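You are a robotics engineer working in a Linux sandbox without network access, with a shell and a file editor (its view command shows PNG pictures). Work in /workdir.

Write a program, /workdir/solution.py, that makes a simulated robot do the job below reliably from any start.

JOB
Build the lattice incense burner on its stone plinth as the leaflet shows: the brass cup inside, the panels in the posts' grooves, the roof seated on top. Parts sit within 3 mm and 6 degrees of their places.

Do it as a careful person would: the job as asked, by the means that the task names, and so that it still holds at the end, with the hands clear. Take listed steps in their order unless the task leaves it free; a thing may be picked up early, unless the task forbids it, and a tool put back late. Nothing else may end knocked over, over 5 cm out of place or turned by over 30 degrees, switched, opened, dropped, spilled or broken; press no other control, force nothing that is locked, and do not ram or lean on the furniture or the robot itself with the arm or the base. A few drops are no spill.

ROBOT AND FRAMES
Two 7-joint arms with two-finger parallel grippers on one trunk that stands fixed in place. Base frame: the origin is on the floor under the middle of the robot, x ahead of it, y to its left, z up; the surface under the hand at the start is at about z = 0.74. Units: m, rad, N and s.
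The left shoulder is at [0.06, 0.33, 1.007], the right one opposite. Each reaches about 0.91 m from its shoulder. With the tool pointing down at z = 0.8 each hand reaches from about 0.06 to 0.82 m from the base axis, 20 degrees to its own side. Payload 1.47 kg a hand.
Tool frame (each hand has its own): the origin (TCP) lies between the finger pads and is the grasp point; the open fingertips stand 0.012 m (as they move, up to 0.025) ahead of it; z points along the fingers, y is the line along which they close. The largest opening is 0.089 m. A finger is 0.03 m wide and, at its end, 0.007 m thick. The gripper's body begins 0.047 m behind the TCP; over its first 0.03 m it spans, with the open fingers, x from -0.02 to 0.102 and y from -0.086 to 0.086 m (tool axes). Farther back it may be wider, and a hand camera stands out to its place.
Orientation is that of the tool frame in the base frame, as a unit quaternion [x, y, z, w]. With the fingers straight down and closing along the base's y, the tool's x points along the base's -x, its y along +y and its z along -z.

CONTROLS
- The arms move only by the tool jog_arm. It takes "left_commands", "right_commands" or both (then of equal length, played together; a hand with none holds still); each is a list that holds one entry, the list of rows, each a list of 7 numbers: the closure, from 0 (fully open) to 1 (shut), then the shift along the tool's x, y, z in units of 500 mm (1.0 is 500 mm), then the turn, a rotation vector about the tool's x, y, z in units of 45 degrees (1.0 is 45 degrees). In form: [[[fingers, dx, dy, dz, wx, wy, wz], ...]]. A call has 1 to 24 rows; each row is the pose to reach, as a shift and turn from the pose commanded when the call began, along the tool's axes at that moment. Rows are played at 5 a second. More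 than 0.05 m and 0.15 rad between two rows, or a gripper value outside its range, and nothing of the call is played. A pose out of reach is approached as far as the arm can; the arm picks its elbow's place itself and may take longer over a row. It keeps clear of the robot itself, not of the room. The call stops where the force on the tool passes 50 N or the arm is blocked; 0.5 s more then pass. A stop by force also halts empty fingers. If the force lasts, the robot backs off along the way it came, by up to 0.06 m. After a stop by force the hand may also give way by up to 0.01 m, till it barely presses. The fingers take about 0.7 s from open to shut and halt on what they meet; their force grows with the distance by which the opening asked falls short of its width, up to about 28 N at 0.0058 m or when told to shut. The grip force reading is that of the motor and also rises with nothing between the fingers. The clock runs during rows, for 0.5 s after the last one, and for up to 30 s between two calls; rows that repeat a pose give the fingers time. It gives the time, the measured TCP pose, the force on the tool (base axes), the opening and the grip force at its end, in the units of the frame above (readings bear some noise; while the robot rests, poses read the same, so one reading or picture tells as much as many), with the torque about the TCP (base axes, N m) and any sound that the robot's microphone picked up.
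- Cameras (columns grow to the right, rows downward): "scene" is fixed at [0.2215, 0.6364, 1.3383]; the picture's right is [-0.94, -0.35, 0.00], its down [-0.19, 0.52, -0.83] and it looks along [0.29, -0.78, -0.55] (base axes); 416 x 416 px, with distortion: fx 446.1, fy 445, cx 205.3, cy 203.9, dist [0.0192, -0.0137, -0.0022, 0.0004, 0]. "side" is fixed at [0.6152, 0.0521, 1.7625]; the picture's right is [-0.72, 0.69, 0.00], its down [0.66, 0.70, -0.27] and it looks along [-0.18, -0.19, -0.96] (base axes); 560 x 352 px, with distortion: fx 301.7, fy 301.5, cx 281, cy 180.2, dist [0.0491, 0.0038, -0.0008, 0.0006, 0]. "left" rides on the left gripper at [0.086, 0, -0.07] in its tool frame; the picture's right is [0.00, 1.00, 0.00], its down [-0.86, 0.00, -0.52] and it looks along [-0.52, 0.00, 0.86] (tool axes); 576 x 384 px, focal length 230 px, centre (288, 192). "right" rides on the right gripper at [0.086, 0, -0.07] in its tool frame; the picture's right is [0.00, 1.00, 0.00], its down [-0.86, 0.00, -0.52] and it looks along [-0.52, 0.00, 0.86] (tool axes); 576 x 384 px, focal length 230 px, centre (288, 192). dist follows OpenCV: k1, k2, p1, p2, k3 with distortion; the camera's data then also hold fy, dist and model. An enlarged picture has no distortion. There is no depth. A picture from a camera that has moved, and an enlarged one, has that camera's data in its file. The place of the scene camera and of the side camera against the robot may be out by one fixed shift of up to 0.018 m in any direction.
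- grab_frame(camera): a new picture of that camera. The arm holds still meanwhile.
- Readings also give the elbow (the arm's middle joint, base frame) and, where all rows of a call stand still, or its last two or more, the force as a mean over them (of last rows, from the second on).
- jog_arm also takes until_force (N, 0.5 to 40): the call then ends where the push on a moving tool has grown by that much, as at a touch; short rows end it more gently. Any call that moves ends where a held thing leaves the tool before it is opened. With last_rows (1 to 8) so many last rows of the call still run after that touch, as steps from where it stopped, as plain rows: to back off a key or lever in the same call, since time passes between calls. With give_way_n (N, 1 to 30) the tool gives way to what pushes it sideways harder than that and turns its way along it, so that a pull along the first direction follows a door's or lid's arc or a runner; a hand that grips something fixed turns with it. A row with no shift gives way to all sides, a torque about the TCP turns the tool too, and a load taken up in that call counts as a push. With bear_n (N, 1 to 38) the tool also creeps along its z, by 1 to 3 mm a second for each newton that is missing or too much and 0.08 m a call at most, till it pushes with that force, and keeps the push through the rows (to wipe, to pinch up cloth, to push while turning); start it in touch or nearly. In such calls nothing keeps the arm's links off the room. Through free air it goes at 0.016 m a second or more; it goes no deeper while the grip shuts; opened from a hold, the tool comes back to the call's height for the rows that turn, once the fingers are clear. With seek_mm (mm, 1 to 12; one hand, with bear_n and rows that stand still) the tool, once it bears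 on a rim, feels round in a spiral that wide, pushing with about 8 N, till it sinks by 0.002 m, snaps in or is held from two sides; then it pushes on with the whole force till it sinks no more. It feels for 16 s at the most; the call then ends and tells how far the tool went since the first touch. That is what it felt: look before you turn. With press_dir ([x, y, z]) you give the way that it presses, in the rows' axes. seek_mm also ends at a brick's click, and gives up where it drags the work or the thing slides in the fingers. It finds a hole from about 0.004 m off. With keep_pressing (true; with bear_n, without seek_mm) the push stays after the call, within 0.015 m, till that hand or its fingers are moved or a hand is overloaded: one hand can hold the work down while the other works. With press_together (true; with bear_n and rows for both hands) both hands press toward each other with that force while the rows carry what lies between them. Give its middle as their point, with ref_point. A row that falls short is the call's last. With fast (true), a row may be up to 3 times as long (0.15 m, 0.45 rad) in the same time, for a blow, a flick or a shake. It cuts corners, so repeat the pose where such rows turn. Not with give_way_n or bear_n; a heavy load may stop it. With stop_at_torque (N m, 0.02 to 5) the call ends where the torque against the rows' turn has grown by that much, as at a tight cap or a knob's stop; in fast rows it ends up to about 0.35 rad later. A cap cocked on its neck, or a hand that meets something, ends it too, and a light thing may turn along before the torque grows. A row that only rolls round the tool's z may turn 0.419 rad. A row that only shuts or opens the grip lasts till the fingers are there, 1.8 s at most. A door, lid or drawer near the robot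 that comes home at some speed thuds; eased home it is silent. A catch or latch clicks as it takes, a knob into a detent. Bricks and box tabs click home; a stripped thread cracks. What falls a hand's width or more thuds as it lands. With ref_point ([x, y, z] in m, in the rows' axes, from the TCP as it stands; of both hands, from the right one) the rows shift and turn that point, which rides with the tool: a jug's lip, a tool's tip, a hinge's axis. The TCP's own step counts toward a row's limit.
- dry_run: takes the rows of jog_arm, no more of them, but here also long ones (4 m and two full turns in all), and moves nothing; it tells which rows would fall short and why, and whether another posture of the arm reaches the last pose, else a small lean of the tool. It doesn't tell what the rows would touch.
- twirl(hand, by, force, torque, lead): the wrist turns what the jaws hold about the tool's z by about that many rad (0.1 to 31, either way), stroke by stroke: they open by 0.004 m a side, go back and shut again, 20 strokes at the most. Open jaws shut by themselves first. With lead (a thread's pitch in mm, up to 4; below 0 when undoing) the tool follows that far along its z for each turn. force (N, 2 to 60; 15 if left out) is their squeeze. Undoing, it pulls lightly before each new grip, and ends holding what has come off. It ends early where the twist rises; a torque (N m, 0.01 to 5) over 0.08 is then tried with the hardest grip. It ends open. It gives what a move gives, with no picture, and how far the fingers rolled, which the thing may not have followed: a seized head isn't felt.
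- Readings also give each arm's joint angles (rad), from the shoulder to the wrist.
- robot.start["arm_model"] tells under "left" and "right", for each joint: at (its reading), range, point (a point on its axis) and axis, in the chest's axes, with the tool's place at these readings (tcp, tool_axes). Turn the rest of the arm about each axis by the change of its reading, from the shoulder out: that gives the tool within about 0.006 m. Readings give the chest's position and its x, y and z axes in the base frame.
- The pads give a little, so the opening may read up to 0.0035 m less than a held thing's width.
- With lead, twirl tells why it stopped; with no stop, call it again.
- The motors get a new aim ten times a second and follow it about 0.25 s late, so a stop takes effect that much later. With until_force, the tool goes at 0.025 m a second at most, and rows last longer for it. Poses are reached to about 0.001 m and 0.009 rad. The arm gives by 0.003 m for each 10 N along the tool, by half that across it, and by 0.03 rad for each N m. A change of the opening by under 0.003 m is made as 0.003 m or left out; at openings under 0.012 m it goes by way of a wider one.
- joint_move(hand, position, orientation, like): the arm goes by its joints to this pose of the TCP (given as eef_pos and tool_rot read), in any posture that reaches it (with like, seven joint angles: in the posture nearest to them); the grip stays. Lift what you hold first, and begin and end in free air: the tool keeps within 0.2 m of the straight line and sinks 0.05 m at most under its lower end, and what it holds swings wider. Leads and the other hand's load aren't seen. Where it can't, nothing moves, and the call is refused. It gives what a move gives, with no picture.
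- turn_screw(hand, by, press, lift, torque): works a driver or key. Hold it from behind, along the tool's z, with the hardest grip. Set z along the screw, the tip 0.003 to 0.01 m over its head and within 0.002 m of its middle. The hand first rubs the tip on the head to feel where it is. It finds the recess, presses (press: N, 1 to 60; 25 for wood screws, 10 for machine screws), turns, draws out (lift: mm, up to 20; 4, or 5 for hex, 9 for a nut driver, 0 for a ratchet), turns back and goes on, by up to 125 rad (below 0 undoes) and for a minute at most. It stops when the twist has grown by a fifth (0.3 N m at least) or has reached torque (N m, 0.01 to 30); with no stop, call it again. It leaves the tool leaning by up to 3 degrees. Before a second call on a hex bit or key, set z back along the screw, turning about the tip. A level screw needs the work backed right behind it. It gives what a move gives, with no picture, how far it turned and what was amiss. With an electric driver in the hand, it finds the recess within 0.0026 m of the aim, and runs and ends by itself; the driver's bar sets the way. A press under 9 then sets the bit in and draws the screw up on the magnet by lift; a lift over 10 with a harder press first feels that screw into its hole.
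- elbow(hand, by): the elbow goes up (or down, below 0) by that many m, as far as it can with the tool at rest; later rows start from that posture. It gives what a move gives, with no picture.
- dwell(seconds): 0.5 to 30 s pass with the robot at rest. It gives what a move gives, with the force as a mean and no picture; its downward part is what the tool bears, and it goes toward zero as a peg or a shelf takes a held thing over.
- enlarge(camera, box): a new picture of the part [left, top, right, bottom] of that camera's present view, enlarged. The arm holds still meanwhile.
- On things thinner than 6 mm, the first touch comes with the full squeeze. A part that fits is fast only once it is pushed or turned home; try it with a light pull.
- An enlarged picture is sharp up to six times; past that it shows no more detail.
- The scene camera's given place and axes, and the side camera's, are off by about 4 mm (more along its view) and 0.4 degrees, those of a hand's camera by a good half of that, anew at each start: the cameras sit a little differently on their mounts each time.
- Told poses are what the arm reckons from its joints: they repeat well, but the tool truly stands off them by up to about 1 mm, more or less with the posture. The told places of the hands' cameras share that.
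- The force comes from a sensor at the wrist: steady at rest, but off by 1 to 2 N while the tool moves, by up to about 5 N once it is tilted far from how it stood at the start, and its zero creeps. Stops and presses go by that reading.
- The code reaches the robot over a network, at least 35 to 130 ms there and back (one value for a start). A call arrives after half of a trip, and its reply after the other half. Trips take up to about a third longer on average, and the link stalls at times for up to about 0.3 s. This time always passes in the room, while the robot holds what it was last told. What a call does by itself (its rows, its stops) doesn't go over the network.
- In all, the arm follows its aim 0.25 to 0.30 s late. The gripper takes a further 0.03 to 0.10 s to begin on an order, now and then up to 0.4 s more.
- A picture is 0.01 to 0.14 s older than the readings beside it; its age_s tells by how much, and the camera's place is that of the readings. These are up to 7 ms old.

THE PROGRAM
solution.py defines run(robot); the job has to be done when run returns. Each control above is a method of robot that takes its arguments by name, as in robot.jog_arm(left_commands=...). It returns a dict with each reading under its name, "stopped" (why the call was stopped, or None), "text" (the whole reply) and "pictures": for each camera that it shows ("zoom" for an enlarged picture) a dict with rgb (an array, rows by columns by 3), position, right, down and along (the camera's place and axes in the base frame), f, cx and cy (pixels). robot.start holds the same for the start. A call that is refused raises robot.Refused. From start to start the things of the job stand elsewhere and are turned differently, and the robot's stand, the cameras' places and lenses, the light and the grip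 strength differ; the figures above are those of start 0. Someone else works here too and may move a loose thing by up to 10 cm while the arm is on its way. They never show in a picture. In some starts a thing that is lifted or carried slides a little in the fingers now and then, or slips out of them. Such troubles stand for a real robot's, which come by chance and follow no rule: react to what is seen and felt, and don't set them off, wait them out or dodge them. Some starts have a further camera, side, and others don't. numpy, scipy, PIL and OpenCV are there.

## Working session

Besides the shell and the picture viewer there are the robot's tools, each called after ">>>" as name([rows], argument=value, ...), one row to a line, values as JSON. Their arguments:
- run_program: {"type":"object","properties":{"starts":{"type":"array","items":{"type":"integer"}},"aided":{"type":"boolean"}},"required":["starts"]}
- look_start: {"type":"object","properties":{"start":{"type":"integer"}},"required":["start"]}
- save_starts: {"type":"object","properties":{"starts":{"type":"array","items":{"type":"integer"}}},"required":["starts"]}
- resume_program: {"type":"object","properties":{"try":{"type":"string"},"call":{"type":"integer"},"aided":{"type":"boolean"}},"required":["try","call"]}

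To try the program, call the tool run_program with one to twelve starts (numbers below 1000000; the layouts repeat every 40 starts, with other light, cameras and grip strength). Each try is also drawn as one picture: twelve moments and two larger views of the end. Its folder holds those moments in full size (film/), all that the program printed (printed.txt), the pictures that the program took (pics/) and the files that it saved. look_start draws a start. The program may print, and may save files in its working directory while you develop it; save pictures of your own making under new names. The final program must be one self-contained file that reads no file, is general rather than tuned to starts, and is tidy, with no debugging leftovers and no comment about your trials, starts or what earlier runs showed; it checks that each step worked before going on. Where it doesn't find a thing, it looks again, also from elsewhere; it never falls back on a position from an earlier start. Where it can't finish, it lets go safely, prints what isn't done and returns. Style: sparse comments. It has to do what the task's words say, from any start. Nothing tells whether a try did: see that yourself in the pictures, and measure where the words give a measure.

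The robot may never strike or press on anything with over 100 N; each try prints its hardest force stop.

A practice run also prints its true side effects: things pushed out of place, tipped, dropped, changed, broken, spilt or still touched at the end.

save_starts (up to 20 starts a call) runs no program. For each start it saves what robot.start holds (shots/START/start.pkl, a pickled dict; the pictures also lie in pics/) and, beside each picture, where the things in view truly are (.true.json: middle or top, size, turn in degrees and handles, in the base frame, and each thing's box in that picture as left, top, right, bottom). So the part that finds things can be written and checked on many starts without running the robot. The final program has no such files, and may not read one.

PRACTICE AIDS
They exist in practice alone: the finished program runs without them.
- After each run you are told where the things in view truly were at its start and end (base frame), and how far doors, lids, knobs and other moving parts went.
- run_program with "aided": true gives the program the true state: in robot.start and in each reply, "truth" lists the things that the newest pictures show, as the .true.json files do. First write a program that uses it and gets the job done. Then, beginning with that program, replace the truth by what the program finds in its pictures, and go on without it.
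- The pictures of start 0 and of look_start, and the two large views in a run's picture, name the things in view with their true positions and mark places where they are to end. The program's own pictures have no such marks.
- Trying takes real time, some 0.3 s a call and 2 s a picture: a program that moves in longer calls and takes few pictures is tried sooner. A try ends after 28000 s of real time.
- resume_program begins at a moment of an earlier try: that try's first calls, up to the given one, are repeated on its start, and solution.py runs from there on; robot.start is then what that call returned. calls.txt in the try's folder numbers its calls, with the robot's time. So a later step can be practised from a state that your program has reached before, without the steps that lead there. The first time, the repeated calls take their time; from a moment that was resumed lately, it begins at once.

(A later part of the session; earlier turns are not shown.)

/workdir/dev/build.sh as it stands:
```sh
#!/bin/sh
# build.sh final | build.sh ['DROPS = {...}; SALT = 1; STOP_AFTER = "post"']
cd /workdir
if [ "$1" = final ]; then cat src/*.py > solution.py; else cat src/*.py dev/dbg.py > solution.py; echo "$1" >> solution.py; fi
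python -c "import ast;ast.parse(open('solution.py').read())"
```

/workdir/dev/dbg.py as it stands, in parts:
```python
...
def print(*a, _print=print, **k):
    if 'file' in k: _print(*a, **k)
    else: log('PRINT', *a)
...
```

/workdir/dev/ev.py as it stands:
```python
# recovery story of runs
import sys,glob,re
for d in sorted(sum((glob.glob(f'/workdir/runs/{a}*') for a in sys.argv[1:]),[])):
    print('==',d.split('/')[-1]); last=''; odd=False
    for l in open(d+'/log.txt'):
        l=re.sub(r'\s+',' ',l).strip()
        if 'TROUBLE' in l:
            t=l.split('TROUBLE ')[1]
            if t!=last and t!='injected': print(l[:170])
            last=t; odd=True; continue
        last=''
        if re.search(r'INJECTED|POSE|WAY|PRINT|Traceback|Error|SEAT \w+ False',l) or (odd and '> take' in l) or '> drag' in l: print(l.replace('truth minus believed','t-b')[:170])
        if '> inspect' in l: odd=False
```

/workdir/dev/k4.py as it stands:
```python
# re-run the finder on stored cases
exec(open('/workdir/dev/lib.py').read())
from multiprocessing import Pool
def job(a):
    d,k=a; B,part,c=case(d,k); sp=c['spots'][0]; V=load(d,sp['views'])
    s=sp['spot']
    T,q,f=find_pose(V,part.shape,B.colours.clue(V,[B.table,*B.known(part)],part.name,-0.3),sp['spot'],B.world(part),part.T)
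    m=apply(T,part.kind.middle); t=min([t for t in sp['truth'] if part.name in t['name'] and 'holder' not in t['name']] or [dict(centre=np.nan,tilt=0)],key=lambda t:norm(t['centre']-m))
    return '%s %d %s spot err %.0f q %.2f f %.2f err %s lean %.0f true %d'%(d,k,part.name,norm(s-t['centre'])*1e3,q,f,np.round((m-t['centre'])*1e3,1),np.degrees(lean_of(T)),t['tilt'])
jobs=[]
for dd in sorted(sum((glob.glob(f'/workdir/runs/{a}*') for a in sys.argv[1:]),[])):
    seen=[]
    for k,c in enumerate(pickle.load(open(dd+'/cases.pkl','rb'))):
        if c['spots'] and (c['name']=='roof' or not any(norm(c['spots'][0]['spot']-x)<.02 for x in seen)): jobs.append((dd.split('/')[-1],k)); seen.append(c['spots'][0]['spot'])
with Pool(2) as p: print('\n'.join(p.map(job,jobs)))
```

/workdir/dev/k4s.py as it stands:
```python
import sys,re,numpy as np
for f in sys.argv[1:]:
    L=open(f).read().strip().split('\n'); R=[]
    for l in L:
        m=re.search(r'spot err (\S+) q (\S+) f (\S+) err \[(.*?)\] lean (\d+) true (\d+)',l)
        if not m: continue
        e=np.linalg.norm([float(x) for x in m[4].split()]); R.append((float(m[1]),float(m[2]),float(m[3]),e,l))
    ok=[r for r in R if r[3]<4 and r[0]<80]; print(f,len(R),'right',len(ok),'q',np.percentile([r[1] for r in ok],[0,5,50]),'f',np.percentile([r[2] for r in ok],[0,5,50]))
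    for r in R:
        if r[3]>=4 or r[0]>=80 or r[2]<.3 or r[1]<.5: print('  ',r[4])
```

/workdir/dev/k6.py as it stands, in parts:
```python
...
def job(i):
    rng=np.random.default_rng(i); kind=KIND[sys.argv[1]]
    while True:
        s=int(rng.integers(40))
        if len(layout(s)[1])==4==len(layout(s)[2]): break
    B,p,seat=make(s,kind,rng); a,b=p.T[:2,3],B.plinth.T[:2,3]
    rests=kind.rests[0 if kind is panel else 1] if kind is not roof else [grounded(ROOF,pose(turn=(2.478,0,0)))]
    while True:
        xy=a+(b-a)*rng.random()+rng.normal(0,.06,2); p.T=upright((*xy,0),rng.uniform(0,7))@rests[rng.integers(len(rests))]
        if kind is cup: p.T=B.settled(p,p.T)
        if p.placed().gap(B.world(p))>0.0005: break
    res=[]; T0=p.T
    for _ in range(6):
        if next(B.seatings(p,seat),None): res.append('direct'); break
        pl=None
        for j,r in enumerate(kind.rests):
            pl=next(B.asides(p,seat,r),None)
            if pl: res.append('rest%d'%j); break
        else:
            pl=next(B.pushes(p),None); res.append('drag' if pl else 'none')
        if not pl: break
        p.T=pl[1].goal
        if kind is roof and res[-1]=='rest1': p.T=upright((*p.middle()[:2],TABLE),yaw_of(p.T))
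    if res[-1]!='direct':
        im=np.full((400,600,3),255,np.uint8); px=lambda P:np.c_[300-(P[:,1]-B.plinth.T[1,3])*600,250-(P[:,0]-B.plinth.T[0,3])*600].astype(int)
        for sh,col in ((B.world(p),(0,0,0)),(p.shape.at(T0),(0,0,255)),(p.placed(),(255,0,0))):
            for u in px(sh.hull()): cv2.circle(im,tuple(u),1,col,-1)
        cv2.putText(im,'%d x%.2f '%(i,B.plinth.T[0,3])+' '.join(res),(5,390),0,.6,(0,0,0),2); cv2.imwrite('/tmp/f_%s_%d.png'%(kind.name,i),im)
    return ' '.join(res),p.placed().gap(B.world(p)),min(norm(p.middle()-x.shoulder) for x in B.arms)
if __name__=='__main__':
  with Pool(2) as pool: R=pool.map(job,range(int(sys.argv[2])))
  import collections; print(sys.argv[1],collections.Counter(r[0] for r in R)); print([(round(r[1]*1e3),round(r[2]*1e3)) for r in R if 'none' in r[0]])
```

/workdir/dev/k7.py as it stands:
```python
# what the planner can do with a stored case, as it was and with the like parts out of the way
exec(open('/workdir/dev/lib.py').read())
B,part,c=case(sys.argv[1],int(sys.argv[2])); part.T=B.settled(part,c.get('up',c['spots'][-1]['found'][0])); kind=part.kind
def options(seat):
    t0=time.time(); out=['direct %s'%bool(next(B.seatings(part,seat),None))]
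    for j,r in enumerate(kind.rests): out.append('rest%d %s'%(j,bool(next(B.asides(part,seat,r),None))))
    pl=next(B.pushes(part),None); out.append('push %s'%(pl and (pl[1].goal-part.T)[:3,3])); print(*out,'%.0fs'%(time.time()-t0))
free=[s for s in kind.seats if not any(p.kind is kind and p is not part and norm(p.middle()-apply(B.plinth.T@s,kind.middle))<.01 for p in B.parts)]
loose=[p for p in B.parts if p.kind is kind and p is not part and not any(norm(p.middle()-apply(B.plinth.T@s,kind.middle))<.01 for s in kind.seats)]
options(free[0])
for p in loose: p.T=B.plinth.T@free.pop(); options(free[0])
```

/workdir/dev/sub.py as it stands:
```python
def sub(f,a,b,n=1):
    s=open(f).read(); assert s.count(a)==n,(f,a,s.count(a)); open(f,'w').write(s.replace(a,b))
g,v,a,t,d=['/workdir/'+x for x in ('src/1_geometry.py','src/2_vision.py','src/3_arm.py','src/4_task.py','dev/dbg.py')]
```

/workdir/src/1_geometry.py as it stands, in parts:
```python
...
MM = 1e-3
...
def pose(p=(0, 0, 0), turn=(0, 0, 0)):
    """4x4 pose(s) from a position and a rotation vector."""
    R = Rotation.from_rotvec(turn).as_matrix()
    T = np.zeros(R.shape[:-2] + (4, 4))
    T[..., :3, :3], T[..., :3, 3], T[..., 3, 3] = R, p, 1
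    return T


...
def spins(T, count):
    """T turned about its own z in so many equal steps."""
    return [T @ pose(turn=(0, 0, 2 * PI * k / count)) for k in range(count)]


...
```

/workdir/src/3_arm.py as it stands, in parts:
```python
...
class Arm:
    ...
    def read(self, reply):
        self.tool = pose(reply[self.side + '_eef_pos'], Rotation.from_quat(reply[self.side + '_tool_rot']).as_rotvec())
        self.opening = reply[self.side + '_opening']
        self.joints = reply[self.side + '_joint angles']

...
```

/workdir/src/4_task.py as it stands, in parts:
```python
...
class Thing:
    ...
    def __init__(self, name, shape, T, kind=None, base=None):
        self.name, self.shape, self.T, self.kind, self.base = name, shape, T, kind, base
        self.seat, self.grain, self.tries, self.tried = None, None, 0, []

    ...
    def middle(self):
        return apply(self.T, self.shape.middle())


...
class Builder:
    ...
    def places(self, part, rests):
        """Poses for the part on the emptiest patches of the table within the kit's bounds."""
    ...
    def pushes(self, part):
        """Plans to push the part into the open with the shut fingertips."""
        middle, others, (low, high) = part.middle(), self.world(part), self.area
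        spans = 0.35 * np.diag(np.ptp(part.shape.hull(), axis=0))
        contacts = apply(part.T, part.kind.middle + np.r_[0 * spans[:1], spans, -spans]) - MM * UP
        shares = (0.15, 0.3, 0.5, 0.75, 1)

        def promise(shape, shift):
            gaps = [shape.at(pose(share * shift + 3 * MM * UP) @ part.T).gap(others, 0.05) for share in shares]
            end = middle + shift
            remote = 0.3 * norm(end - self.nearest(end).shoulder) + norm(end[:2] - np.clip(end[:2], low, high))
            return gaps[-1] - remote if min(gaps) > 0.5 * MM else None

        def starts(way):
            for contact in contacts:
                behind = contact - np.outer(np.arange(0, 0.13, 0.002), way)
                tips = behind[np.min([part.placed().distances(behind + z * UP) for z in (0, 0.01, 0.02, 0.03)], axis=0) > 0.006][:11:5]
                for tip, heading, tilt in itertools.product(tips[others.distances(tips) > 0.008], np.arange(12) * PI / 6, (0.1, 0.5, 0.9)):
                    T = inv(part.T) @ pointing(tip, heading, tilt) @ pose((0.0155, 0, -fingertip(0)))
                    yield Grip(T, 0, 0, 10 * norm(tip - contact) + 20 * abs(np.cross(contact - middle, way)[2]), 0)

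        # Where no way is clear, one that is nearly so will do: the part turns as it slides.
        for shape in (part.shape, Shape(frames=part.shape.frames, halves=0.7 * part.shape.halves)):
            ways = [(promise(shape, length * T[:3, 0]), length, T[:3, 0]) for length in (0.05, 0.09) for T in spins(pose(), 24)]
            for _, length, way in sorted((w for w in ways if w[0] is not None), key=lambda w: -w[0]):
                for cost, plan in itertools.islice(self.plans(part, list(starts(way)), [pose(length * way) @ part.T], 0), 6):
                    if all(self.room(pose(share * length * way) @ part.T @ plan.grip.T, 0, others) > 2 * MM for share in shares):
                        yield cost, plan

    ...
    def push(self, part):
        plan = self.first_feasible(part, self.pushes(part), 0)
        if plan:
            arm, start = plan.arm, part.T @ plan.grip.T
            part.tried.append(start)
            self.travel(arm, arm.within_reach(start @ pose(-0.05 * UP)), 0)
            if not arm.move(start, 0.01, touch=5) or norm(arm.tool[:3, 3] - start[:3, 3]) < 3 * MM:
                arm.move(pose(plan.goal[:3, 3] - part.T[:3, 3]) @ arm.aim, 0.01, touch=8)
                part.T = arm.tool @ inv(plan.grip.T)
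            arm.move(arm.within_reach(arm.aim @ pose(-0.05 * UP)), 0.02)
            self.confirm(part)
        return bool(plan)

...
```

View /tmp/m.png

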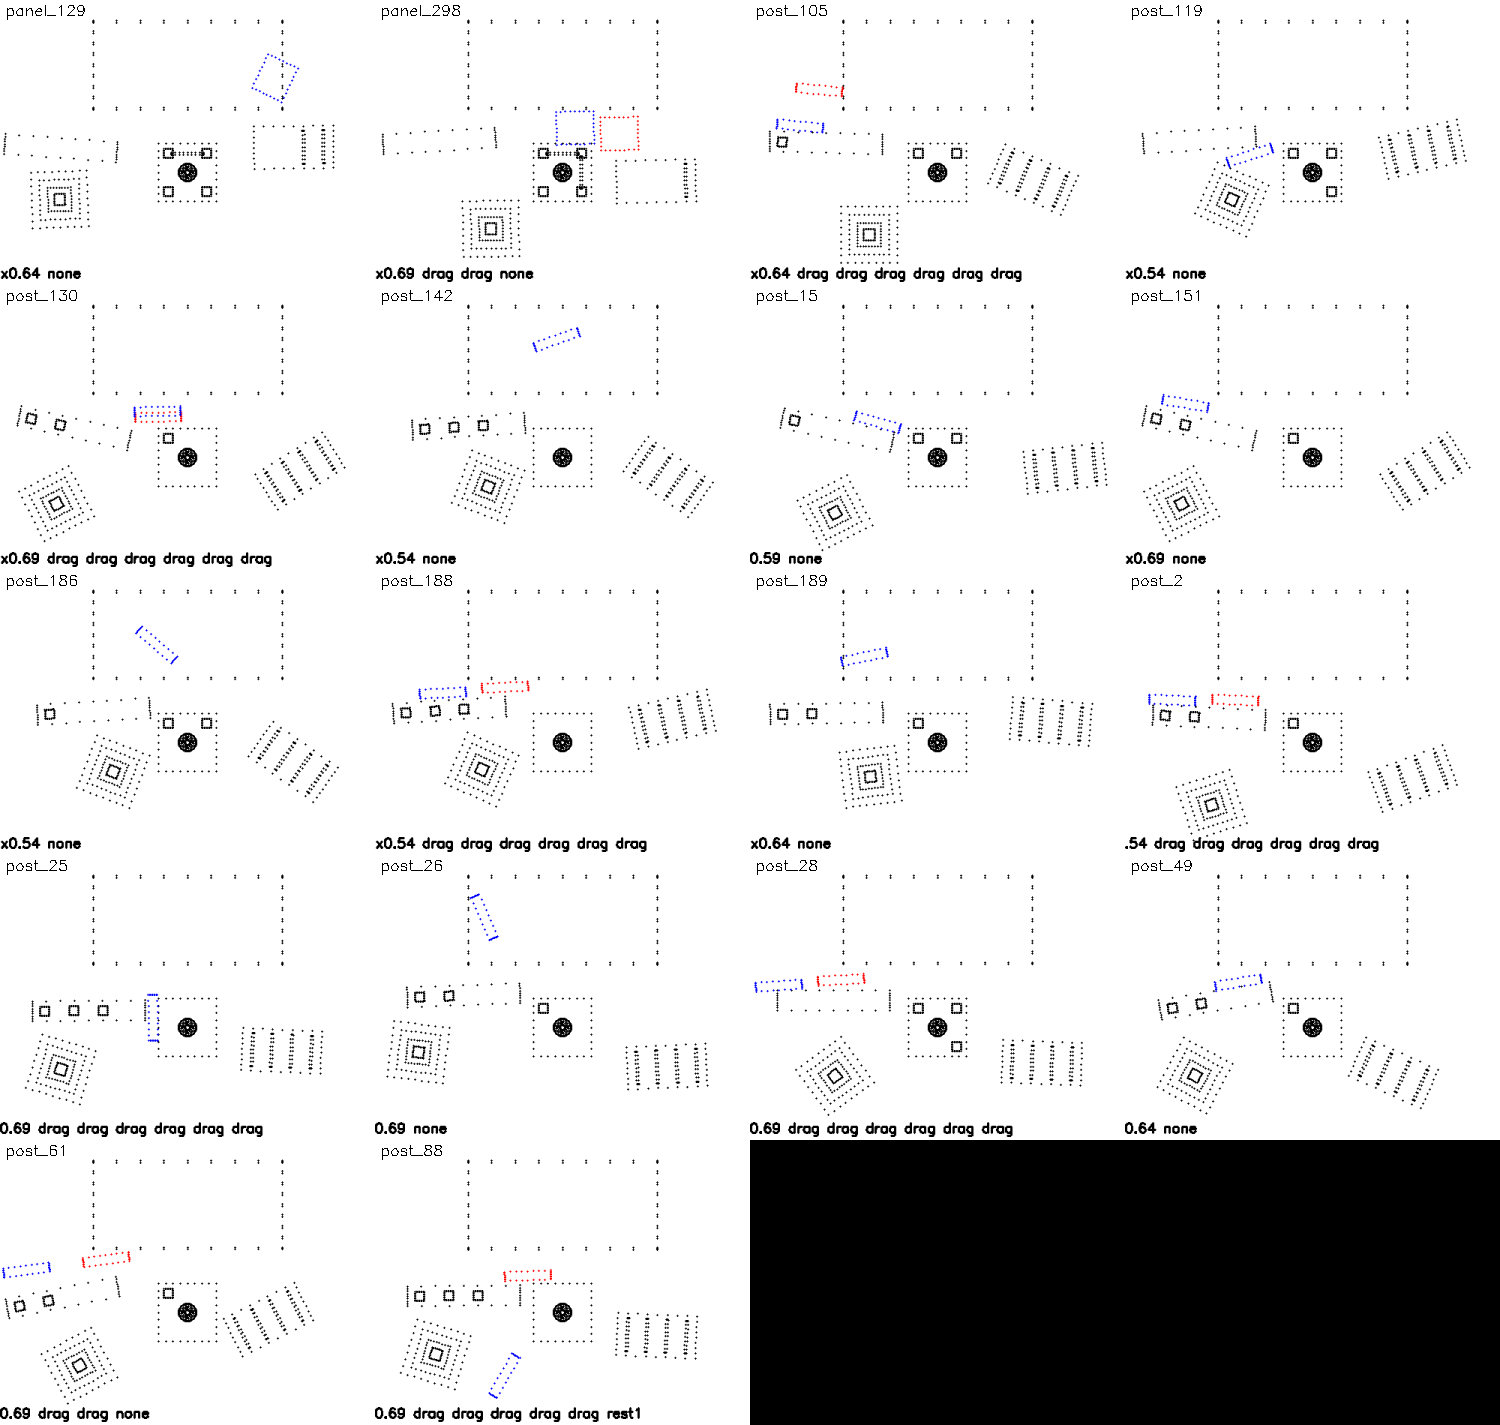

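```bash
cd /workdir; python - <<'E'
exec(open('/workdir/dev/sub.py').read())
sub(t,'''            return gaps[-1] - remote if min(gaps) > 0.5 * MM else None
''','''            been = sum(norm(end - place) < 0.04 for place in part.places)
            return gaps[-1] - remote - 0.05 * been if min(gaps) > 0.5 * MM else None
''')
sub(t,"for length in (0.05, 0.09) for T in spins(pose(), 24)]","for length in (0.05, 0.09, 0.15) for T in spins(pose(), 24)]")
sub(t,"shares = (0.15, 0.3, 0.5, 0.75, 1)","shares = (0.1, 0.2, 0.35, 0.5, 0.65, 0.8, 1)")
sub(t,"self.seat, self.grain, self.tries, self.tried = None, None, 0, []","self.seat, self.grain, self.tries, self.tried, self.places = None, None, 0, [], []")
sub(t,'''            part.tried.append(start)
''','''            part.tried.append(start)
            part.places.append(part.middle())
''')
k='/workdir/dev/k6.py'
sub(k,"for _ in range(6):","for _ in range(10):")
sub(k,"        p.T=pl[1].goal\n","        p.places.append(p.middle()); p.T=pl[1].goal\n")
sub(k,"R=pool.map(job,range(int(sys.argv[2])))","R=pool.map(job,eval(sys.argv[2]),1)")
sub(k,"print([(round","print([r[0] for r in R] if len(R)<20 else '',[(round")
E
rm /tmp/f_p*; time python dev/k6.py post "[105,119,130,15,151,188,2,25,28,49,61,88]"
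```

```text
post Counter({'none': 4, 'drag drag drag drag drag drag drag drag drag drag': 2, 'drag drag drag rest1 rest0 direct': 2, 'drag drag drag drag drag rest1 rest0 direct': 1, 'drag drag drag drag drag rest0 direct': 1, 'drag drag drag drag drag none': 1, 'drag drag none': 1})
['drag drag drag drag drag rest1 rest0 direct', 'none', 'drag drag drag drag drag drag drag drag drag drag', 'none', 'none', 'drag drag drag rest1 rest0 direct', 'drag drag drag drag drag rest0 direct', 'drag drag drag drag drag drag drag drag drag drag', 'drag drag drag drag drag none', 'none', 'drag drag none', 'drag drag drag rest1 rest0 direct'] [(2, 623), (1, 701), (13, 793), (21, 834), (1, 729), (35, 791)]
real	2m32.828s
user	4m14.107s
sys	0m0.278s
```

```bash
cd /workdir; grep -hE "SEAT .* tilt 1[0-9][0-9]" runs/026*/log.txt | head; dev/build.sh 'DROPS.update(post=2,panel=2); SALT=3'; timeout 570 python dev/k4.py 023_start27 025_start3 026_start46 026_start42 > /tmp/k4_new.txt 2>/tmp/k4_err.txt; python dev/k4s.py /tmp/k4_new.txt
```

```text
/tmp/k4_new.txt 59 right 55 q [0.56  0.634 0.78 ] f [0.11  0.184 0.79 ]
   025_start3 5 post spot err 18 q 0.69 f 0.19 err [-0.4 -0.9 -0.2] lean 50 true 51
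   025_start3 8 post spot err 39 q 0.69 f 0.27 err [-0.2  0.2 -1.4] lean 21 true 21
   025_start3 15 panel spot err 27 q 0.78 f 0.17 err [-0.7  0.5  0.2] lean 0 true 0
   026_start42 0 post spot err 19 q 0.62 f 0.22 err [-1.7  0.5  0.1] lean 89 true 89
   026_start46 9 panel spot err 48 q 0.84 f 0.12 err [-0.5  0.8 -0.7] lean 69 true 69
   026_start46 10 panel spot err 59 q 0.78 f 0.20 err [-0.6  0.5 -0.2] lean 68 true 69
   026_start46 11 panel spot err 75 q 0.32 f 0.42 err [ 2.  -0.6  9.2] lean 77 true 69
   026_start46 13 panel spot err 236 q 0.38 f 0.26 err [-163.2   90.8   14.2] lean 29 true 69
   026_start46 14 panel spot err 48 q 0.78 f 0.11 err [-0.4  0.9 -0.3] lean 69 true 69
   026_start46 17 panel spot err 548 q 0.23 f 0.67 err [ 44.8 596.   10.4] lean 89 true 69
   026_start46 18 panel spot err 549 q 0.21 f 0.64 err [107.7 591.9 -25.9] lean 12 true 0
```

>>> run_program(starts=[47,48,49,50,51,52,53,54], aided=true)

```text
start 47: the program ran to its end; ended at 1175 s after 775 calls; force stops 0; side effects: none; picture: runs/027_start47/film.png
truly, at the start (base frame, m): brass ash cup middle [0.497, 0.048, 0.752], turned 20.0 degrees; grooved post middle [0.688, 0.308, 0.797], turned -86.0 degrees; grooved post middle [0.693, 0.243, 0.797], turned 4.0 degrees; grooved post middle [0.698, 0.178, 0.797], turned -86.0 degrees; grooved post middle [0.702, 0.113, 0.797], turned -176.0 degrees; lattice panel middle [0.631, -0.188, 0.787], turned -22.0 degrees; lattice panel middle [0.614, -0.229, 0.787], turned -22.0 degrees; lattice panel middle [0.598, -0.27, 0.787], turned -22.0 degrees; lattice panel middle [0.581, -0.311, 0.787], turned -22.0 degrees; stepped roof middle [0.55, 0.25, 0.769], turned -90.0 degrees; panel holder middle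 [0.606, -0.249, 0.753], turned -112.0 degrees; brass collar middle [0.51, 0.65, 0.744], turned -90.0 degrees; black thumb nut middle [0.51, 0.56, 0.752], turned -90.0 degrees; swivel cover middle [0.6, 0.58, 0.746], turned -87.0 degrees; bottom tier middle [0.65, 0.78, 0.793], turned -90.0 degrees; stone plinth middle [0.64, -0.04, 0.754], turned -90.0 degrees
truly, at the end (base frame, m): brass ash cup middle [0.64, -0.04, 0.774], turned 20.0 degrees; grooved post middle [0.598, 0.002, 0.801], turned -90.0 degrees; grooved post middle [0.682, -0.082, 0.801], turned 89.0 degrees; grooved post middle [0.598, -0.082, 0.801], turned -1.0 degrees; grooved post middle [0.682, 0.002, 0.801], turned -180.0 degrees; lattice panel middle [0.598, -0.04, 0.809], turned -90.0 degrees; lattice panel middle [0.64, -0.082, 0.809], turned 0.0 degrees; lattice panel middle [0.64, 0.002, 0.809], turned 0.0 degrees; lattice panel middle [0.682, -0.04, 0.809], turned 90.0 degrees; stepped roof middle [0.64, -0.039, 0.875], turned -90.0 degrees; black thumb nut middle [0.51, 0.56, 0.752], turned -90.0 degrees; brass collar middle [0.51, 0.65, 0.744], turned -90.0 degrees; swivel cover middle [0.6, 0.58, 0.746], turned -87.0 degrees; bottom tier middle [0.65, 0.78, 0.793], turned -90.0 degrees; dark tier middle [0.7, 0.58, 0.751], turned -93.0 degrees; carousel disc middle [0.627, -0.84, 0.765], turned -70.0 degrees

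start 48: the program ran to its end; ended at 428 s after 268 calls; force stops 0; side effects: none; picture: runs/027_start48/film.png
truly, at the start (base frame, m): brass ash cup middle [0.629, 0.219, 0.752], turned -120.0 degrees; grooved post middle [0.72, 0.466, 0.797], turned -96.0 degrees; grooved post middle [0.713, 0.401, 0.797], turned -6.0 degrees; grooved post middle [0.707, 0.337, 0.797], turned -96.0 degrees; grooved post middle [0.7, 0.272, 0.797], turned 174.0 degrees; lattice panel middle [0.626, -0.11, 0.787], turned 24.0 degrees; lattice panel middle [0.644, -0.151, 0.787], turned 24.0 degrees; lattice panel middle [0.661, -0.191, 0.787], turned 24.0 degrees; lattice panel middle [0.679, -0.231, 0.787], turned 24.0 degrees; stepped roof middle [0.556, 0.399, 0.769], turned 107.0 degrees; black thumb nut middle [0.56, 0.71, 0.752], turned -90.0 degrees; brass collar middle [0.56, 0.8, 0.744], turned -90.0 degrees; swivel cover middle [0.65, 0.73, 0.746], turned -87.0 degrees
truly, at the end (base frame, m): brass ash cup middle [0.69, 0.11, 0.774], turned -78.0 degrees; grooved post middle [0.509, 0.201, 0.75], turned 60.0 degrees; grooved post middle [0.713, 0.401, 0.797], turned -6.0 degrees; grooved post middle [0.705, 0.323, 0.797], turned -96.0 degrees; grooved post middle [0.7, 0.272, 0.797], turned 174.0 degrees; lattice panel middle [0.626, -0.11, 0.787], turned 24.0 degrees; lattice panel middle [0.644, -0.151, 0.787], turned 24.0 degrees; lattice panel middle [0.661, -0.191, 0.787], turned 24.0 degrees; lattice panel middle [0.679, -0.231, 0.787], turned 24.0 degrees; stepped roof middle [0.556, 0.399, 0.769], turned 107.0 degrees; stone plinth middle [0.69, 0.11, 0.754], turned -90.0 degrees; carousel disc middle [0.677, -0.69, 0.765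], turned -70.0 degrees; post holder middle [0.71, 0.369, 0.75], turned -96.0 degrees

start 49: the program ran to its end; ended at 1168 s after 802 calls; force stops 0; side effects: none; picture: runs/027_start49/film.png
truly, at the start (base frame, m): brass ash cup middle [0.387, -0.219, 0.752], turned -65.0 degrees; grooved post middle [0.643, 0.33, 0.797], turned -100.0 degrees; grooved post middle [0.632, 0.266, 0.797], turned -10.0 degrees; grooved post middle [0.621, 0.202, 0.797], turned -100.0 degrees; grooved post middle [0.61, 0.138, 0.797], turned 170.0 degrees; lattice panel middle [0.618, -0.209, 0.787], turned -12.0 degrees; lattice panel middle [0.609, -0.252, 0.787], turned -12.0 degrees; lattice panel middle [0.6, -0.295, 0.787], turned -12.0 degrees; lattice panel middle [0.59, -0.338, 0.787], turned -12.0 degrees; stepped roof middle [0.423, 0.193, 0.769], turned 167.0 degrees; swivel cover middle [0.5, 0.58, 0.746], turned -87.0 degrees; brass collar middle [0.41, 0.65, 0.744], turned -90.0 degrees; black thumb nut middle [0.41, 0.56, 0.752], turned -90.0 degrees; dark tier middle [0.6, 0.58, 0.751], turned -93.0 degrees; bottom tier middle [0.55, 0.78, 0.793], turned -90.0 degrees; panel holder middle [0.604, -0.274, 0.753], turned -102.0 degrees
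truly, at the end (base frame, m): brass ash cup middle [0.54, -0.04, 0.774], turned -44.0 degrees; grooved post middle [0.498, 0.002, 0.801], turned -90.0 degrees; grooved post middle [0.498, -0.082, 0.801], turned -1.0 degrees; grooved post middle [0.582, 0.002, 0.801], turned 180.0 degrees; grooved post middle [0.582, -0.081, 0.801], turned 90.0 degrees; lattice panel middle [0.54, -0.081, 0.809], turned 0.0 degrees; lattice panel middle [0.54, 0.002, 0.809], turned 0.0 degrees; lattice panel middle [0.499, -0.039, 0.809], turned 90.0 degrees; lattice panel middle [0.582, -0.039, 0.809], turned 90.0 degrees; stepped roof middle [0.54, -0.039, 0.875], turned 180.0 degrees; swivel cover middle [0.5, 0.58, 0.746], turned -87.0 degrees; black thumb nut middle [0.41, 0.56, 0.752], turned -90.0 degrees; dark tier middle [0.6, 0.58, 0.751], turned -93.0 degrees; carousel disc middle [0.527, -0.84, 0.765], turned -70.0 degrees; leaflet middle [0.79, 0.78, 0.873], turned -90.0 degrees

start 50: the program ran to its end; ended at 3389 s after 2055 calls; force stops 0; side effects: none; picture: runs/027_start50/film.png
truly, at the start (base frame, m): brass ash cup middle [0.431, -0.097, 0.752], turned 28.0 degrees; grooved post middle [0.595, 0.299, 0.797], turned -88.0 degrees; grooved post middle [0.598, 0.234, 0.797], turned 2.0 degrees; grooved post middle [0.6, 0.169, 0.797], turned -88.0 degrees; grooved post middle [0.602, 0.104, 0.797], turned -178.0 degrees; lattice panel middle [0.591, -0.233, 0.787], turned 8.0 degrees; lattice panel middle [0.597, -0.277, 0.787], turned 8.0 degrees; lattice panel middle [0.604, -0.32, 0.787], turned 8.0 degrees; lattice panel middle [0.61, -0.364, 0.787], turned 8.0 degrees; stepped roof middle [0.433, 0.223, 0.769], turned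 -50.0 degrees; post holder middle [0.599, 0.201, 0.75], turned -88.0 degrees; stone plinth middle [0.54, -0.04, 0.754], turned -90.0 degrees; panel holder middle [0.601, -0.299, 0.753], turned -82.0 degrees; leaflet middle [0.79, -0.047, 0.873], turned -87.0 degrees
truly, at the end (base frame, m): brass ash cup middle [0.541, -0.039, 0.774], turned 60.0 degrees; grooved post middle [0.582, -0.082, 0.801], turned 90.0 degrees; grooved post middle [0.498, -0.082, 0.801], turned 0.0 degrees; grooved post middle [0.582, 0.002, 0.801], turned -180.0 degrees; grooved post middle [0.498, 0.002, 0.801], turned 0.0 degrees; lattice panel middle [0.541, -0.082, 0.809], turned 0.0 degrees; lattice panel middle [0.498, -0.04, 0.809], turned 90.0 degrees; lattice panel middle [0.582, -0.039, 0.809], turned 89.0 degrees; lattice panel middle [0.54, 0.002, 0.809], turned -179.0 degrees; stepped roof middle [0.542, -0.038, 0.875], turned -90.0 degrees; swivel cover middle [0.5, 0.58, 0.746], turned -87.0 degrees; black thumb nut middle [0.41, 0.56, 0.752], turned -90.0 degrees; brass collar middle [0.41, 0.65, 0.744], turned -90.0 degrees; dark tier middle [0.6, 0.58, 0.751], turned -93.0 degrees; bottom tier middle [0.55, 0.78, 0.793], turned -90.0 degrees; carousel disc middle [0.527, -0.84, 0.765], turned -70.0 degrees

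start 51: the program ran to its end; ended at 1349 s after 859 calls; force stops 0; side effects: none; picture: runs/027_start51/film.png
truly, at the start (base frame, m): brass ash cup middle [0.488, -0.077, 0.752], turned 117.0 degrees; grooved post middle [0.708, 0.305, 0.797], turned -92.0 degrees; grooved post middle [0.707, 0.24, 0.797], turned -2.0 degrees; grooved post middle [0.705, 0.175, 0.797], turned -92.0 degrees; grooved post middle [0.703, 0.11, 0.797], turned 178.0 degrees; lattice panel middle [0.65, -0.192, 0.787], turned -23.0 degrees; lattice panel middle [0.633, -0.232, 0.787], turned -23.0 degrees; lattice panel middle [0.615, -0.273, 0.787], turned -23.0 degrees; lattice panel middle [0.598, -0.313, 0.787], turned -23.0 degrees; stepped roof middle [0.502, 0.112, 0.769], turned 90.0 degrees; brass collar middle [0.51, 0.65, 0.744], turned -90.0 degrees; black thumb nut middle [0.51, 0.56, 0.752], turned -90.0 degrees; swivel cover middle [0.6, 0.58, 0.746], turned -87.0 degrees; bottom tier middle [0.65, 0.78, 0.793], turned -90.0 degrees; dark tier middle [0.7, 0.58, 0.751], turned -93.0 degrees
truly, at the end (base frame, m): brass ash cup middle [0.641, -0.039, 0.774], turned 116.0 degrees; grooved post middle [0.682, 0.003, 0.801], turned 180.0 degrees; grooved post middle [0.598, -0.082, 0.801], turned 0.0 degrees; grooved post middle [0.598, 0.002, 0.801], turned -89.0 degrees; grooved post middle [0.682, -0.082, 0.801], turned 91.0 degrees; lattice panel middle [0.599, -0.04, 0.809], turned -90.0 degrees; lattice panel middle [0.641, -0.082, 0.809], turned -180.0 degrees; lattice panel middle [0.641, 0.003, 0.809], turned 0.0 degrees; lattice panel middle [0.682, -0.039, 0.809], turned 90.0 degrees; stepped roof middle [0.641, -0.039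, 0.875], turned 90.0 degrees; black thumb nut middle [0.51, 0.56, 0.752], turned -90.0 degrees; brass collar middle [0.51, 0.65, 0.744], turned -90.0 degrees; swivel cover middle [0.6, 0.58, 0.746], turned -87.0 degrees; bottom tier middle [0.65, 0.78, 0.793], turned -90.0 degrees; dark tier middle [0.7, 0.58, 0.751], turned -93.0 degrees; carousel disc middle [0.627, -0.84, 0.765], turned -70.0 degrees

start 52: the program ran to its end; ended at 1167 s after 746 calls; force stops 0; side effects: none; picture: runs/027_start52/film.png
truly, at the start (base frame, m): brass ash cup middle [0.594, 0.205, 0.752], turned 2.0 degrees; grooved post middle [0.726, 0.425, 0.797], turned -93.0 degrees; grooved post middle [0.723, 0.36, 0.797], turned -3.0 degrees; grooved post middle [0.72, 0.295, 0.797], turned -93.0 degrees; grooved post middle [0.716, 0.23, 0.797], turned 177.0 degrees; lattice panel middle [0.631, -0.059, 0.787], turned -22.0 degrees; lattice panel middle [0.615, -0.1, 0.787], turned -22.0 degrees; lattice panel middle [0.599, -0.14, 0.787], turned -22.0 degrees; lattice panel middle [0.582, -0.181, 0.787], turned -22.0 degrees; stepped roof middle [0.59, 0.369, 0.769], turned 85.0 degrees; black thumb nut middle [0.51, 0.66, 0.752], turned -90.0 degrees; brass collar middle [0.51, 0.75, 0.744], turned -90.0 degrees; swivel cover middle [0.6, 0.68, 0.746], turned -87.0 degrees; panel holder middle [0.607, -0.12, 0.753], turned -112.0 degrees; stone plinth middle [0.64, 0.06, 0.754], turned -90.0 degrees
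truly, at the end (base frame, m): brass ash cup middle [0.641, 0.06, 0.774], turned 2.0 degrees; grooved post middle [0.598, 0.102, 0.801], turned -91.0 degrees; grooved post middle [0.598, 0.018, 0.801], turned 0.0 degrees; grooved post middle [0.682, 0.102, 0.801], turned -180.0 degrees; grooved post middle [0.682, 0.018, 0.801], turned 90.0 degrees; lattice panel middle [0.709, -0.028, 0.759], turned -151.0 degrees; lattice panel middle [0.641, 0.101, 0.809], turned 0.0 degrees; lattice panel middle [0.64, 0.018, 0.809], turned 0.0 degrees; lattice panel middle [0.598, 0.06, 0.809], turned 90.0 degrees; stepped roof middle [0.59, 0.369, 0.769], turned 85.0 degrees; black thumb nut middle [0.51, 0.66, 0.752], turned -90.0 degrees; swivel cover middle [0.6, 0.68, 0.746], turned -87.0 degrees; brass collar middle [0.51, 0.75, 0.744], turned -90.0 degrees; carousel disc middle [0.627, -0.74, 0.765], turned -70.0 degrees; dark tier middle [0.7, 0.68, 0.751], turned -93.0 degrees; bottom tier middle [0.65, 0.88, 0.793], turned -90.0 degrees

start 53: the program ran to its end; ended at 1264 s after 845 calls; force stops 0; side effects: none; picture: runs/027_start53/film.png
truly, at the start (base frame, m): brass ash cup middle [0.539, 0.167, 0.752], turned -22.0 degrees; grooved post middle [0.738, 0.503, 0.797], turned -86.0 degrees; grooved post middle [0.742, 0.438, 0.797], turned 4.0 degrees; grooved post middle [0.747, 0.373, 0.797], turned -86.0 degrees; grooved post middle [0.751, 0.308, 0.797], turned -176.0 degrees; lattice panel middle [0.643, 0.042, 0.787], turned -19.0 degrees; lattice panel middle [0.629, 0.001, 0.787], turned -19.0 degrees; lattice panel middle [0.615, -0.041, 0.787], turned -19.0 degrees; lattice panel middle [0.601, -0.083, 0.787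], turned -19.0 degrees; stepped roof middle [0.599, 0.41, 0.769], turned -157.0 degrees; panel holder middle [0.622, -0.02, 0.753], turned -109.0 degrees
truly, at the end (base frame, m): brass ash cup middle [0.691, 0.16, 0.774], turned -21.0 degrees; grooved post middle [0.648, 0.202, 0.801], turned -90.0 degrees; grooved post middle [0.648, 0.118, 0.801], turned 0.0 degrees; grooved post middle [0.732, 0.202, 0.801], turned 180.0 degrees; grooved post middle [0.732, 0.118, 0.801], turned 91.0 degrees; lattice panel middle [0.69, 0.202, 0.809], turned -180.0 degrees; lattice panel middle [0.732, 0.16, 0.809], turned -90.0 degrees; lattice panel middle [0.69, 0.118, 0.809], turned 0.0 degrees; lattice panel middle [0.648, 0.16, 0.809], turned 90.0 degrees; stepped roof middle [0.602, 0.411, 0.769], turned -157.0 degrees; post holder middle [0.744, 0.405, 0.75], turned -86.0 degrees; carousel disc middle [0.677, -0.64, 0.765], turned -70.0 degrees; stone plinth middle [0.69, 0.16, 0.754], turned -90.0 degrees; black thumb nut middle [0.56, 0.76, 0.752], turned -90.0 degrees

start 54: the program ran to its end; ended at 1222 s after 761 calls; force stops 0; side effects: none; picture: runs/027_start54/film.png
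truly, at the start (base frame, m): brass ash cup middle [0.471, -0.061, 0.752], turned 111.0 degrees; grooved post middle [0.666, 0.439, 0.797], turned -104.0 degrees; grooved post middle [0.65, 0.376, 0.797], turned -14.0 degrees; grooved post middle [0.635, 0.313, 0.797], turned -104.0 degrees; grooved post middle [0.62, 0.25, 0.797], turned 166.0 degrees; lattice panel middle [0.592, -0.021, 0.787], turned -7.0 degrees; lattice panel middle [0.587, -0.065, 0.787], turned -7.0 degrees; lattice panel middle [0.582, -0.109, 0.787], turned -7.0 degrees; lattice panel middle [0.577, -0.152, 0.787], turned -7.0 degrees; stepped roof middle [0.499, 0.337, 0.769], turned 84.0 degrees; panel holder middle [0.584, -0.087, 0.753], turned -97.0 degrees; black thumb nut middle [0.51, 0.71, 0.752], turned -90.0 degrees; stone plinth middle [0.64, 0.11, 0.754], turned -90.0 degrees; brass collar middle [0.51, 0.8, 0.744], turned -90.0 degrees
truly, at the end (base frame, m): brass ash cup middle [0.64, 0.109, 0.774], turned 141.0 degrees; grooved post middle [0.682, 0.152, 0.801], turned 179.0 degrees; grooved post middle [0.598, 0.068, 0.801], turned 0.0 degrees; grooved post middle [0.598, 0.152, 0.801], turned -89.0 degrees; grooved post middle [0.682, 0.068, 0.801], turned 90.0 degrees; lattice panel middle [0.64, 0.152, 0.809], turned 180.0 degrees; lattice panel middle [0.598, 0.109, 0.809], turned -90.0 degrees; lattice panel middle [0.682, 0.109, 0.809], turned -90.0 degrees; lattice panel middle [0.64, 0.068, 0.809], turned 0.0 degrees; stepped roof middle [0.64, 0.111, 0.875], turned 90.0 degrees; black thumb nut middle [0.51, 0.71, 0.752], turned -90.0 degrees; carousel disc middle [0.627, -0.69, 0.765], turned -70.0 degrees; swivel cover middle [0.6, 0.73, 0.746], turned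 -87.0 degrees; brass collar middle [0.51, 0.8, 0.744], turned -90.0 degrees; dark tier middle [0.7, 0.73, 0.751], turned -93.0 degrees
```

```bash
cd /workdir; python dev/ev.py 027_start48 | cut -c1-175; python dev/ev.py 027_start53 | tail -12 | cut -c1-175; python dev/ev.py 027_start52 | grep -A30 "DROP panel" | cut -c1-175 | head -24; tail -13 runs/027_start52/log.txt | head -3
```

```text
== 027_start48
76 ! TROUBLE the left arm stopped in row 3 (left hand): the held thing left the tool; the commanded pose is now the measured one
116 POSE cup [30, 31, 32, 33, 34] (620.7 214.3 739.5|-23.3 1.1) q 0.89 filled 0.93 t-b [0.49 0.74 0.98] yaw -126 tilt 0 3s
119 > take left cup (620.5 214.3 740.0|12.4 0.0) tilt 0.10 slope -0.00 twist -1.15 stretch 0.487 cost 0.0 -> (689.1 109.4 762.0|60.0 0.0) tilt 0.10
166 INJECTED DROP post 0.44 (727.1 266.0 875.7|-149.2 0.4)
206 POSE post [60, 61, 62, 63, 64] (744.1 355.4 749.7|-2.8 90.1) q 0.79 filled 0.96 t-b [0.64 1.3 0.36] yaw 128 tilt 90 4s
206 WAY post [0.77 0.27] (744.1 355.4 749.7|-2.8 90.1) t-b [0.64 1.3 0.36] yaw 128 tilt 90
209 > drag push left [ 0. -90. 0.] from (813.2 441.7 779.0|60.0 151.4) cost 0.88 2s
235 POSE post [66, 67, 68, 69, 70] (843.2 328.2 748.8|-99.7 90.1) q 0.82 filled 0.84 t-b [1.04 0.17 1.29] yaw 80 tilt 90 4s
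235 WAY post [0.62 0.32] (742.7 345.4 748.6|-101.0 89.9) t-b [1.04 0.17 1.29] yaw 80 tilt 90
240 > take left post (742.7 345.4 750.7|-101.0 89.9) tilt 0.00 slope -0.08 twist -0.18 stretch 0.627 cost 1.2 -> (463.4 225.5 750.0|105.0 90.0) tilt 0.00
261 ! TROUBLE the left arm fell short
262 ! TROUBLE the left arm fell short
263 ! TROUBLE the left arm fell short
264 ! TROUBLE the left arm fell short
264 PRINT Not finished: the left arm fell short. Not in place: roof, post, post, post, post, panel, panel, panel, panel.
265 ! TROUBLE the left arm fell short
265 PRINT The left hand could not be parked: the left arm fell short.
630 > take left panel (594.2 241.5 742.5|148.3 90.0) tilt -0.57 slope -0.00 twist -1.83 stretch 0.427 cost 2.3 -> (649.3 158.8 769.0|-90.1 0.0) tilt 1.00
718 INJECTED DROP panel 0.41 (682.8 173.8 884.5|177.2 0.2)
758 POSE panel [243, 244, 245, 246, 247] (485.7 95.6 776.1|-173.1 89.9) q 0.77 filled 0.99 t-b [-0.24 0.5 -0.22] yaw -90 tilt 90 5s
758 WAY panel [0.49 0.47 0.49 0.44] (568.7 95.4 776.3|-173.1 90.1) t-b [-0.24 0.5 -0.22] yaw -90 tilt 90
762 > take right panel (568.7 95.4 776.5|-173.1 90.0) tilt -0.62 slope 0.00 twist 2.36 stretch 0.442 cost 2.2 -> (691.8 200.5 768.8|179.9 0.0) tilt 0.95
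813 ! TROUBLE the left arm stopped in row 5 (left hand): the held thing left the tool; the commanded pose is now the measured one
839 ! TROUBLE the left arm fell short
840 ! TROUBLE the left arm fell short
841 ! TROUBLE the left arm fell short
841 PRINT Not finished: the left arm fell short. Not in place: roof.
842 ! TROUBLE the left arm fell short
842 PRINT The left hand could not be parked: the left arm fell short.
495 INJECTED DROP panel 0.73 (682.1 59.7 883.3|90.0 0.3)
534 POSE panel [166, 167, 168, 169, 170] (726.4 -61.3 741.1|-151.3 65.1) q 0.81 filled 0.73 t-b [-0.33 0.29 0.5 ] yaw -151 tilt 115 4s
534 WAY panel [0.91 0.45 0.36 0.6 ] (690.3 4.8 775.9|28.7 114.9) t-b [-0.33 0.29 0.5 ] yaw -151 tilt 115
539 > take right panel (598.8 -140.8 745.6|158.1 0.1) tilt 0.10 slope 0.00 twist -0.72 stretch 0.479 cost 0.1 -> (639.7 17.6 766.5|179.8 0.0) tilt 0.10
550 INJECTED DROP panel 0.39 (632.0 -8.2 877.5|177.1 0.3)
589 POSE panel [180, 181, 182, 183, 184] (622.0 9.2 774.4|-168.5 91.4) q 0.89 filled 0.49 t-b [-0.34 0.47 0.66] yaw 11 tilt 88 10s
589 WAY panel [ 0.93 0.41 0.24 -0.39] (638.7 -72.1 772.3|-168.5 88.6) t-b [-0.34 0.47 0.66] yaw 11 tilt 88
593 > take left panel (638.7 -72.1 772.3|-168.5 88.6) tilt -0.02 slope -0.12 twist -0.80 stretch 0.585 cost 3.0 -> (594.3 211.2 742.5|-90.0 90.0) tilt -0.00
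626 POSE panel [188, 189, 190, 191, 192] (593.0 210.1 740.7|-89.8 89.7) q 0.76 filled 0.82 t-b [0.49 0.99 1.07] yaw 90 tilt 90 4s
626 WAY panel [ 0.93 0.55 0.28 -0.34] (593.0 210.1 740.7|-89.8 89.7) t-b [0.49 0.99 1.07] yaw 90 tilt 90
628 > take right panel (593.0 210.1 742.5|-89.8 90.0) tilt 0.87 slope 0.00 twist -0.87 stretch 0.540 cost 2.2 -> (639.5 17.5 766.3|179.8 0.0) tilt -0.70
740 PRINT Not finished: a panel could not be gripped where it lies. Not in place: roof, panel.
 745  move right {} to (480.0 -620.0 1080.0|0.0 162.8) err [ 1.5 -0.5 -1.4] 3 mrad open 88.8  
 746  JOINT_MOVE right [-0.93 -0.09  0.24  1.89  0.24  1.11 -0.78]
 746 end cup (640.1 59.2 760.8|-0.1 0.2) fault 0.19 tries 1
```

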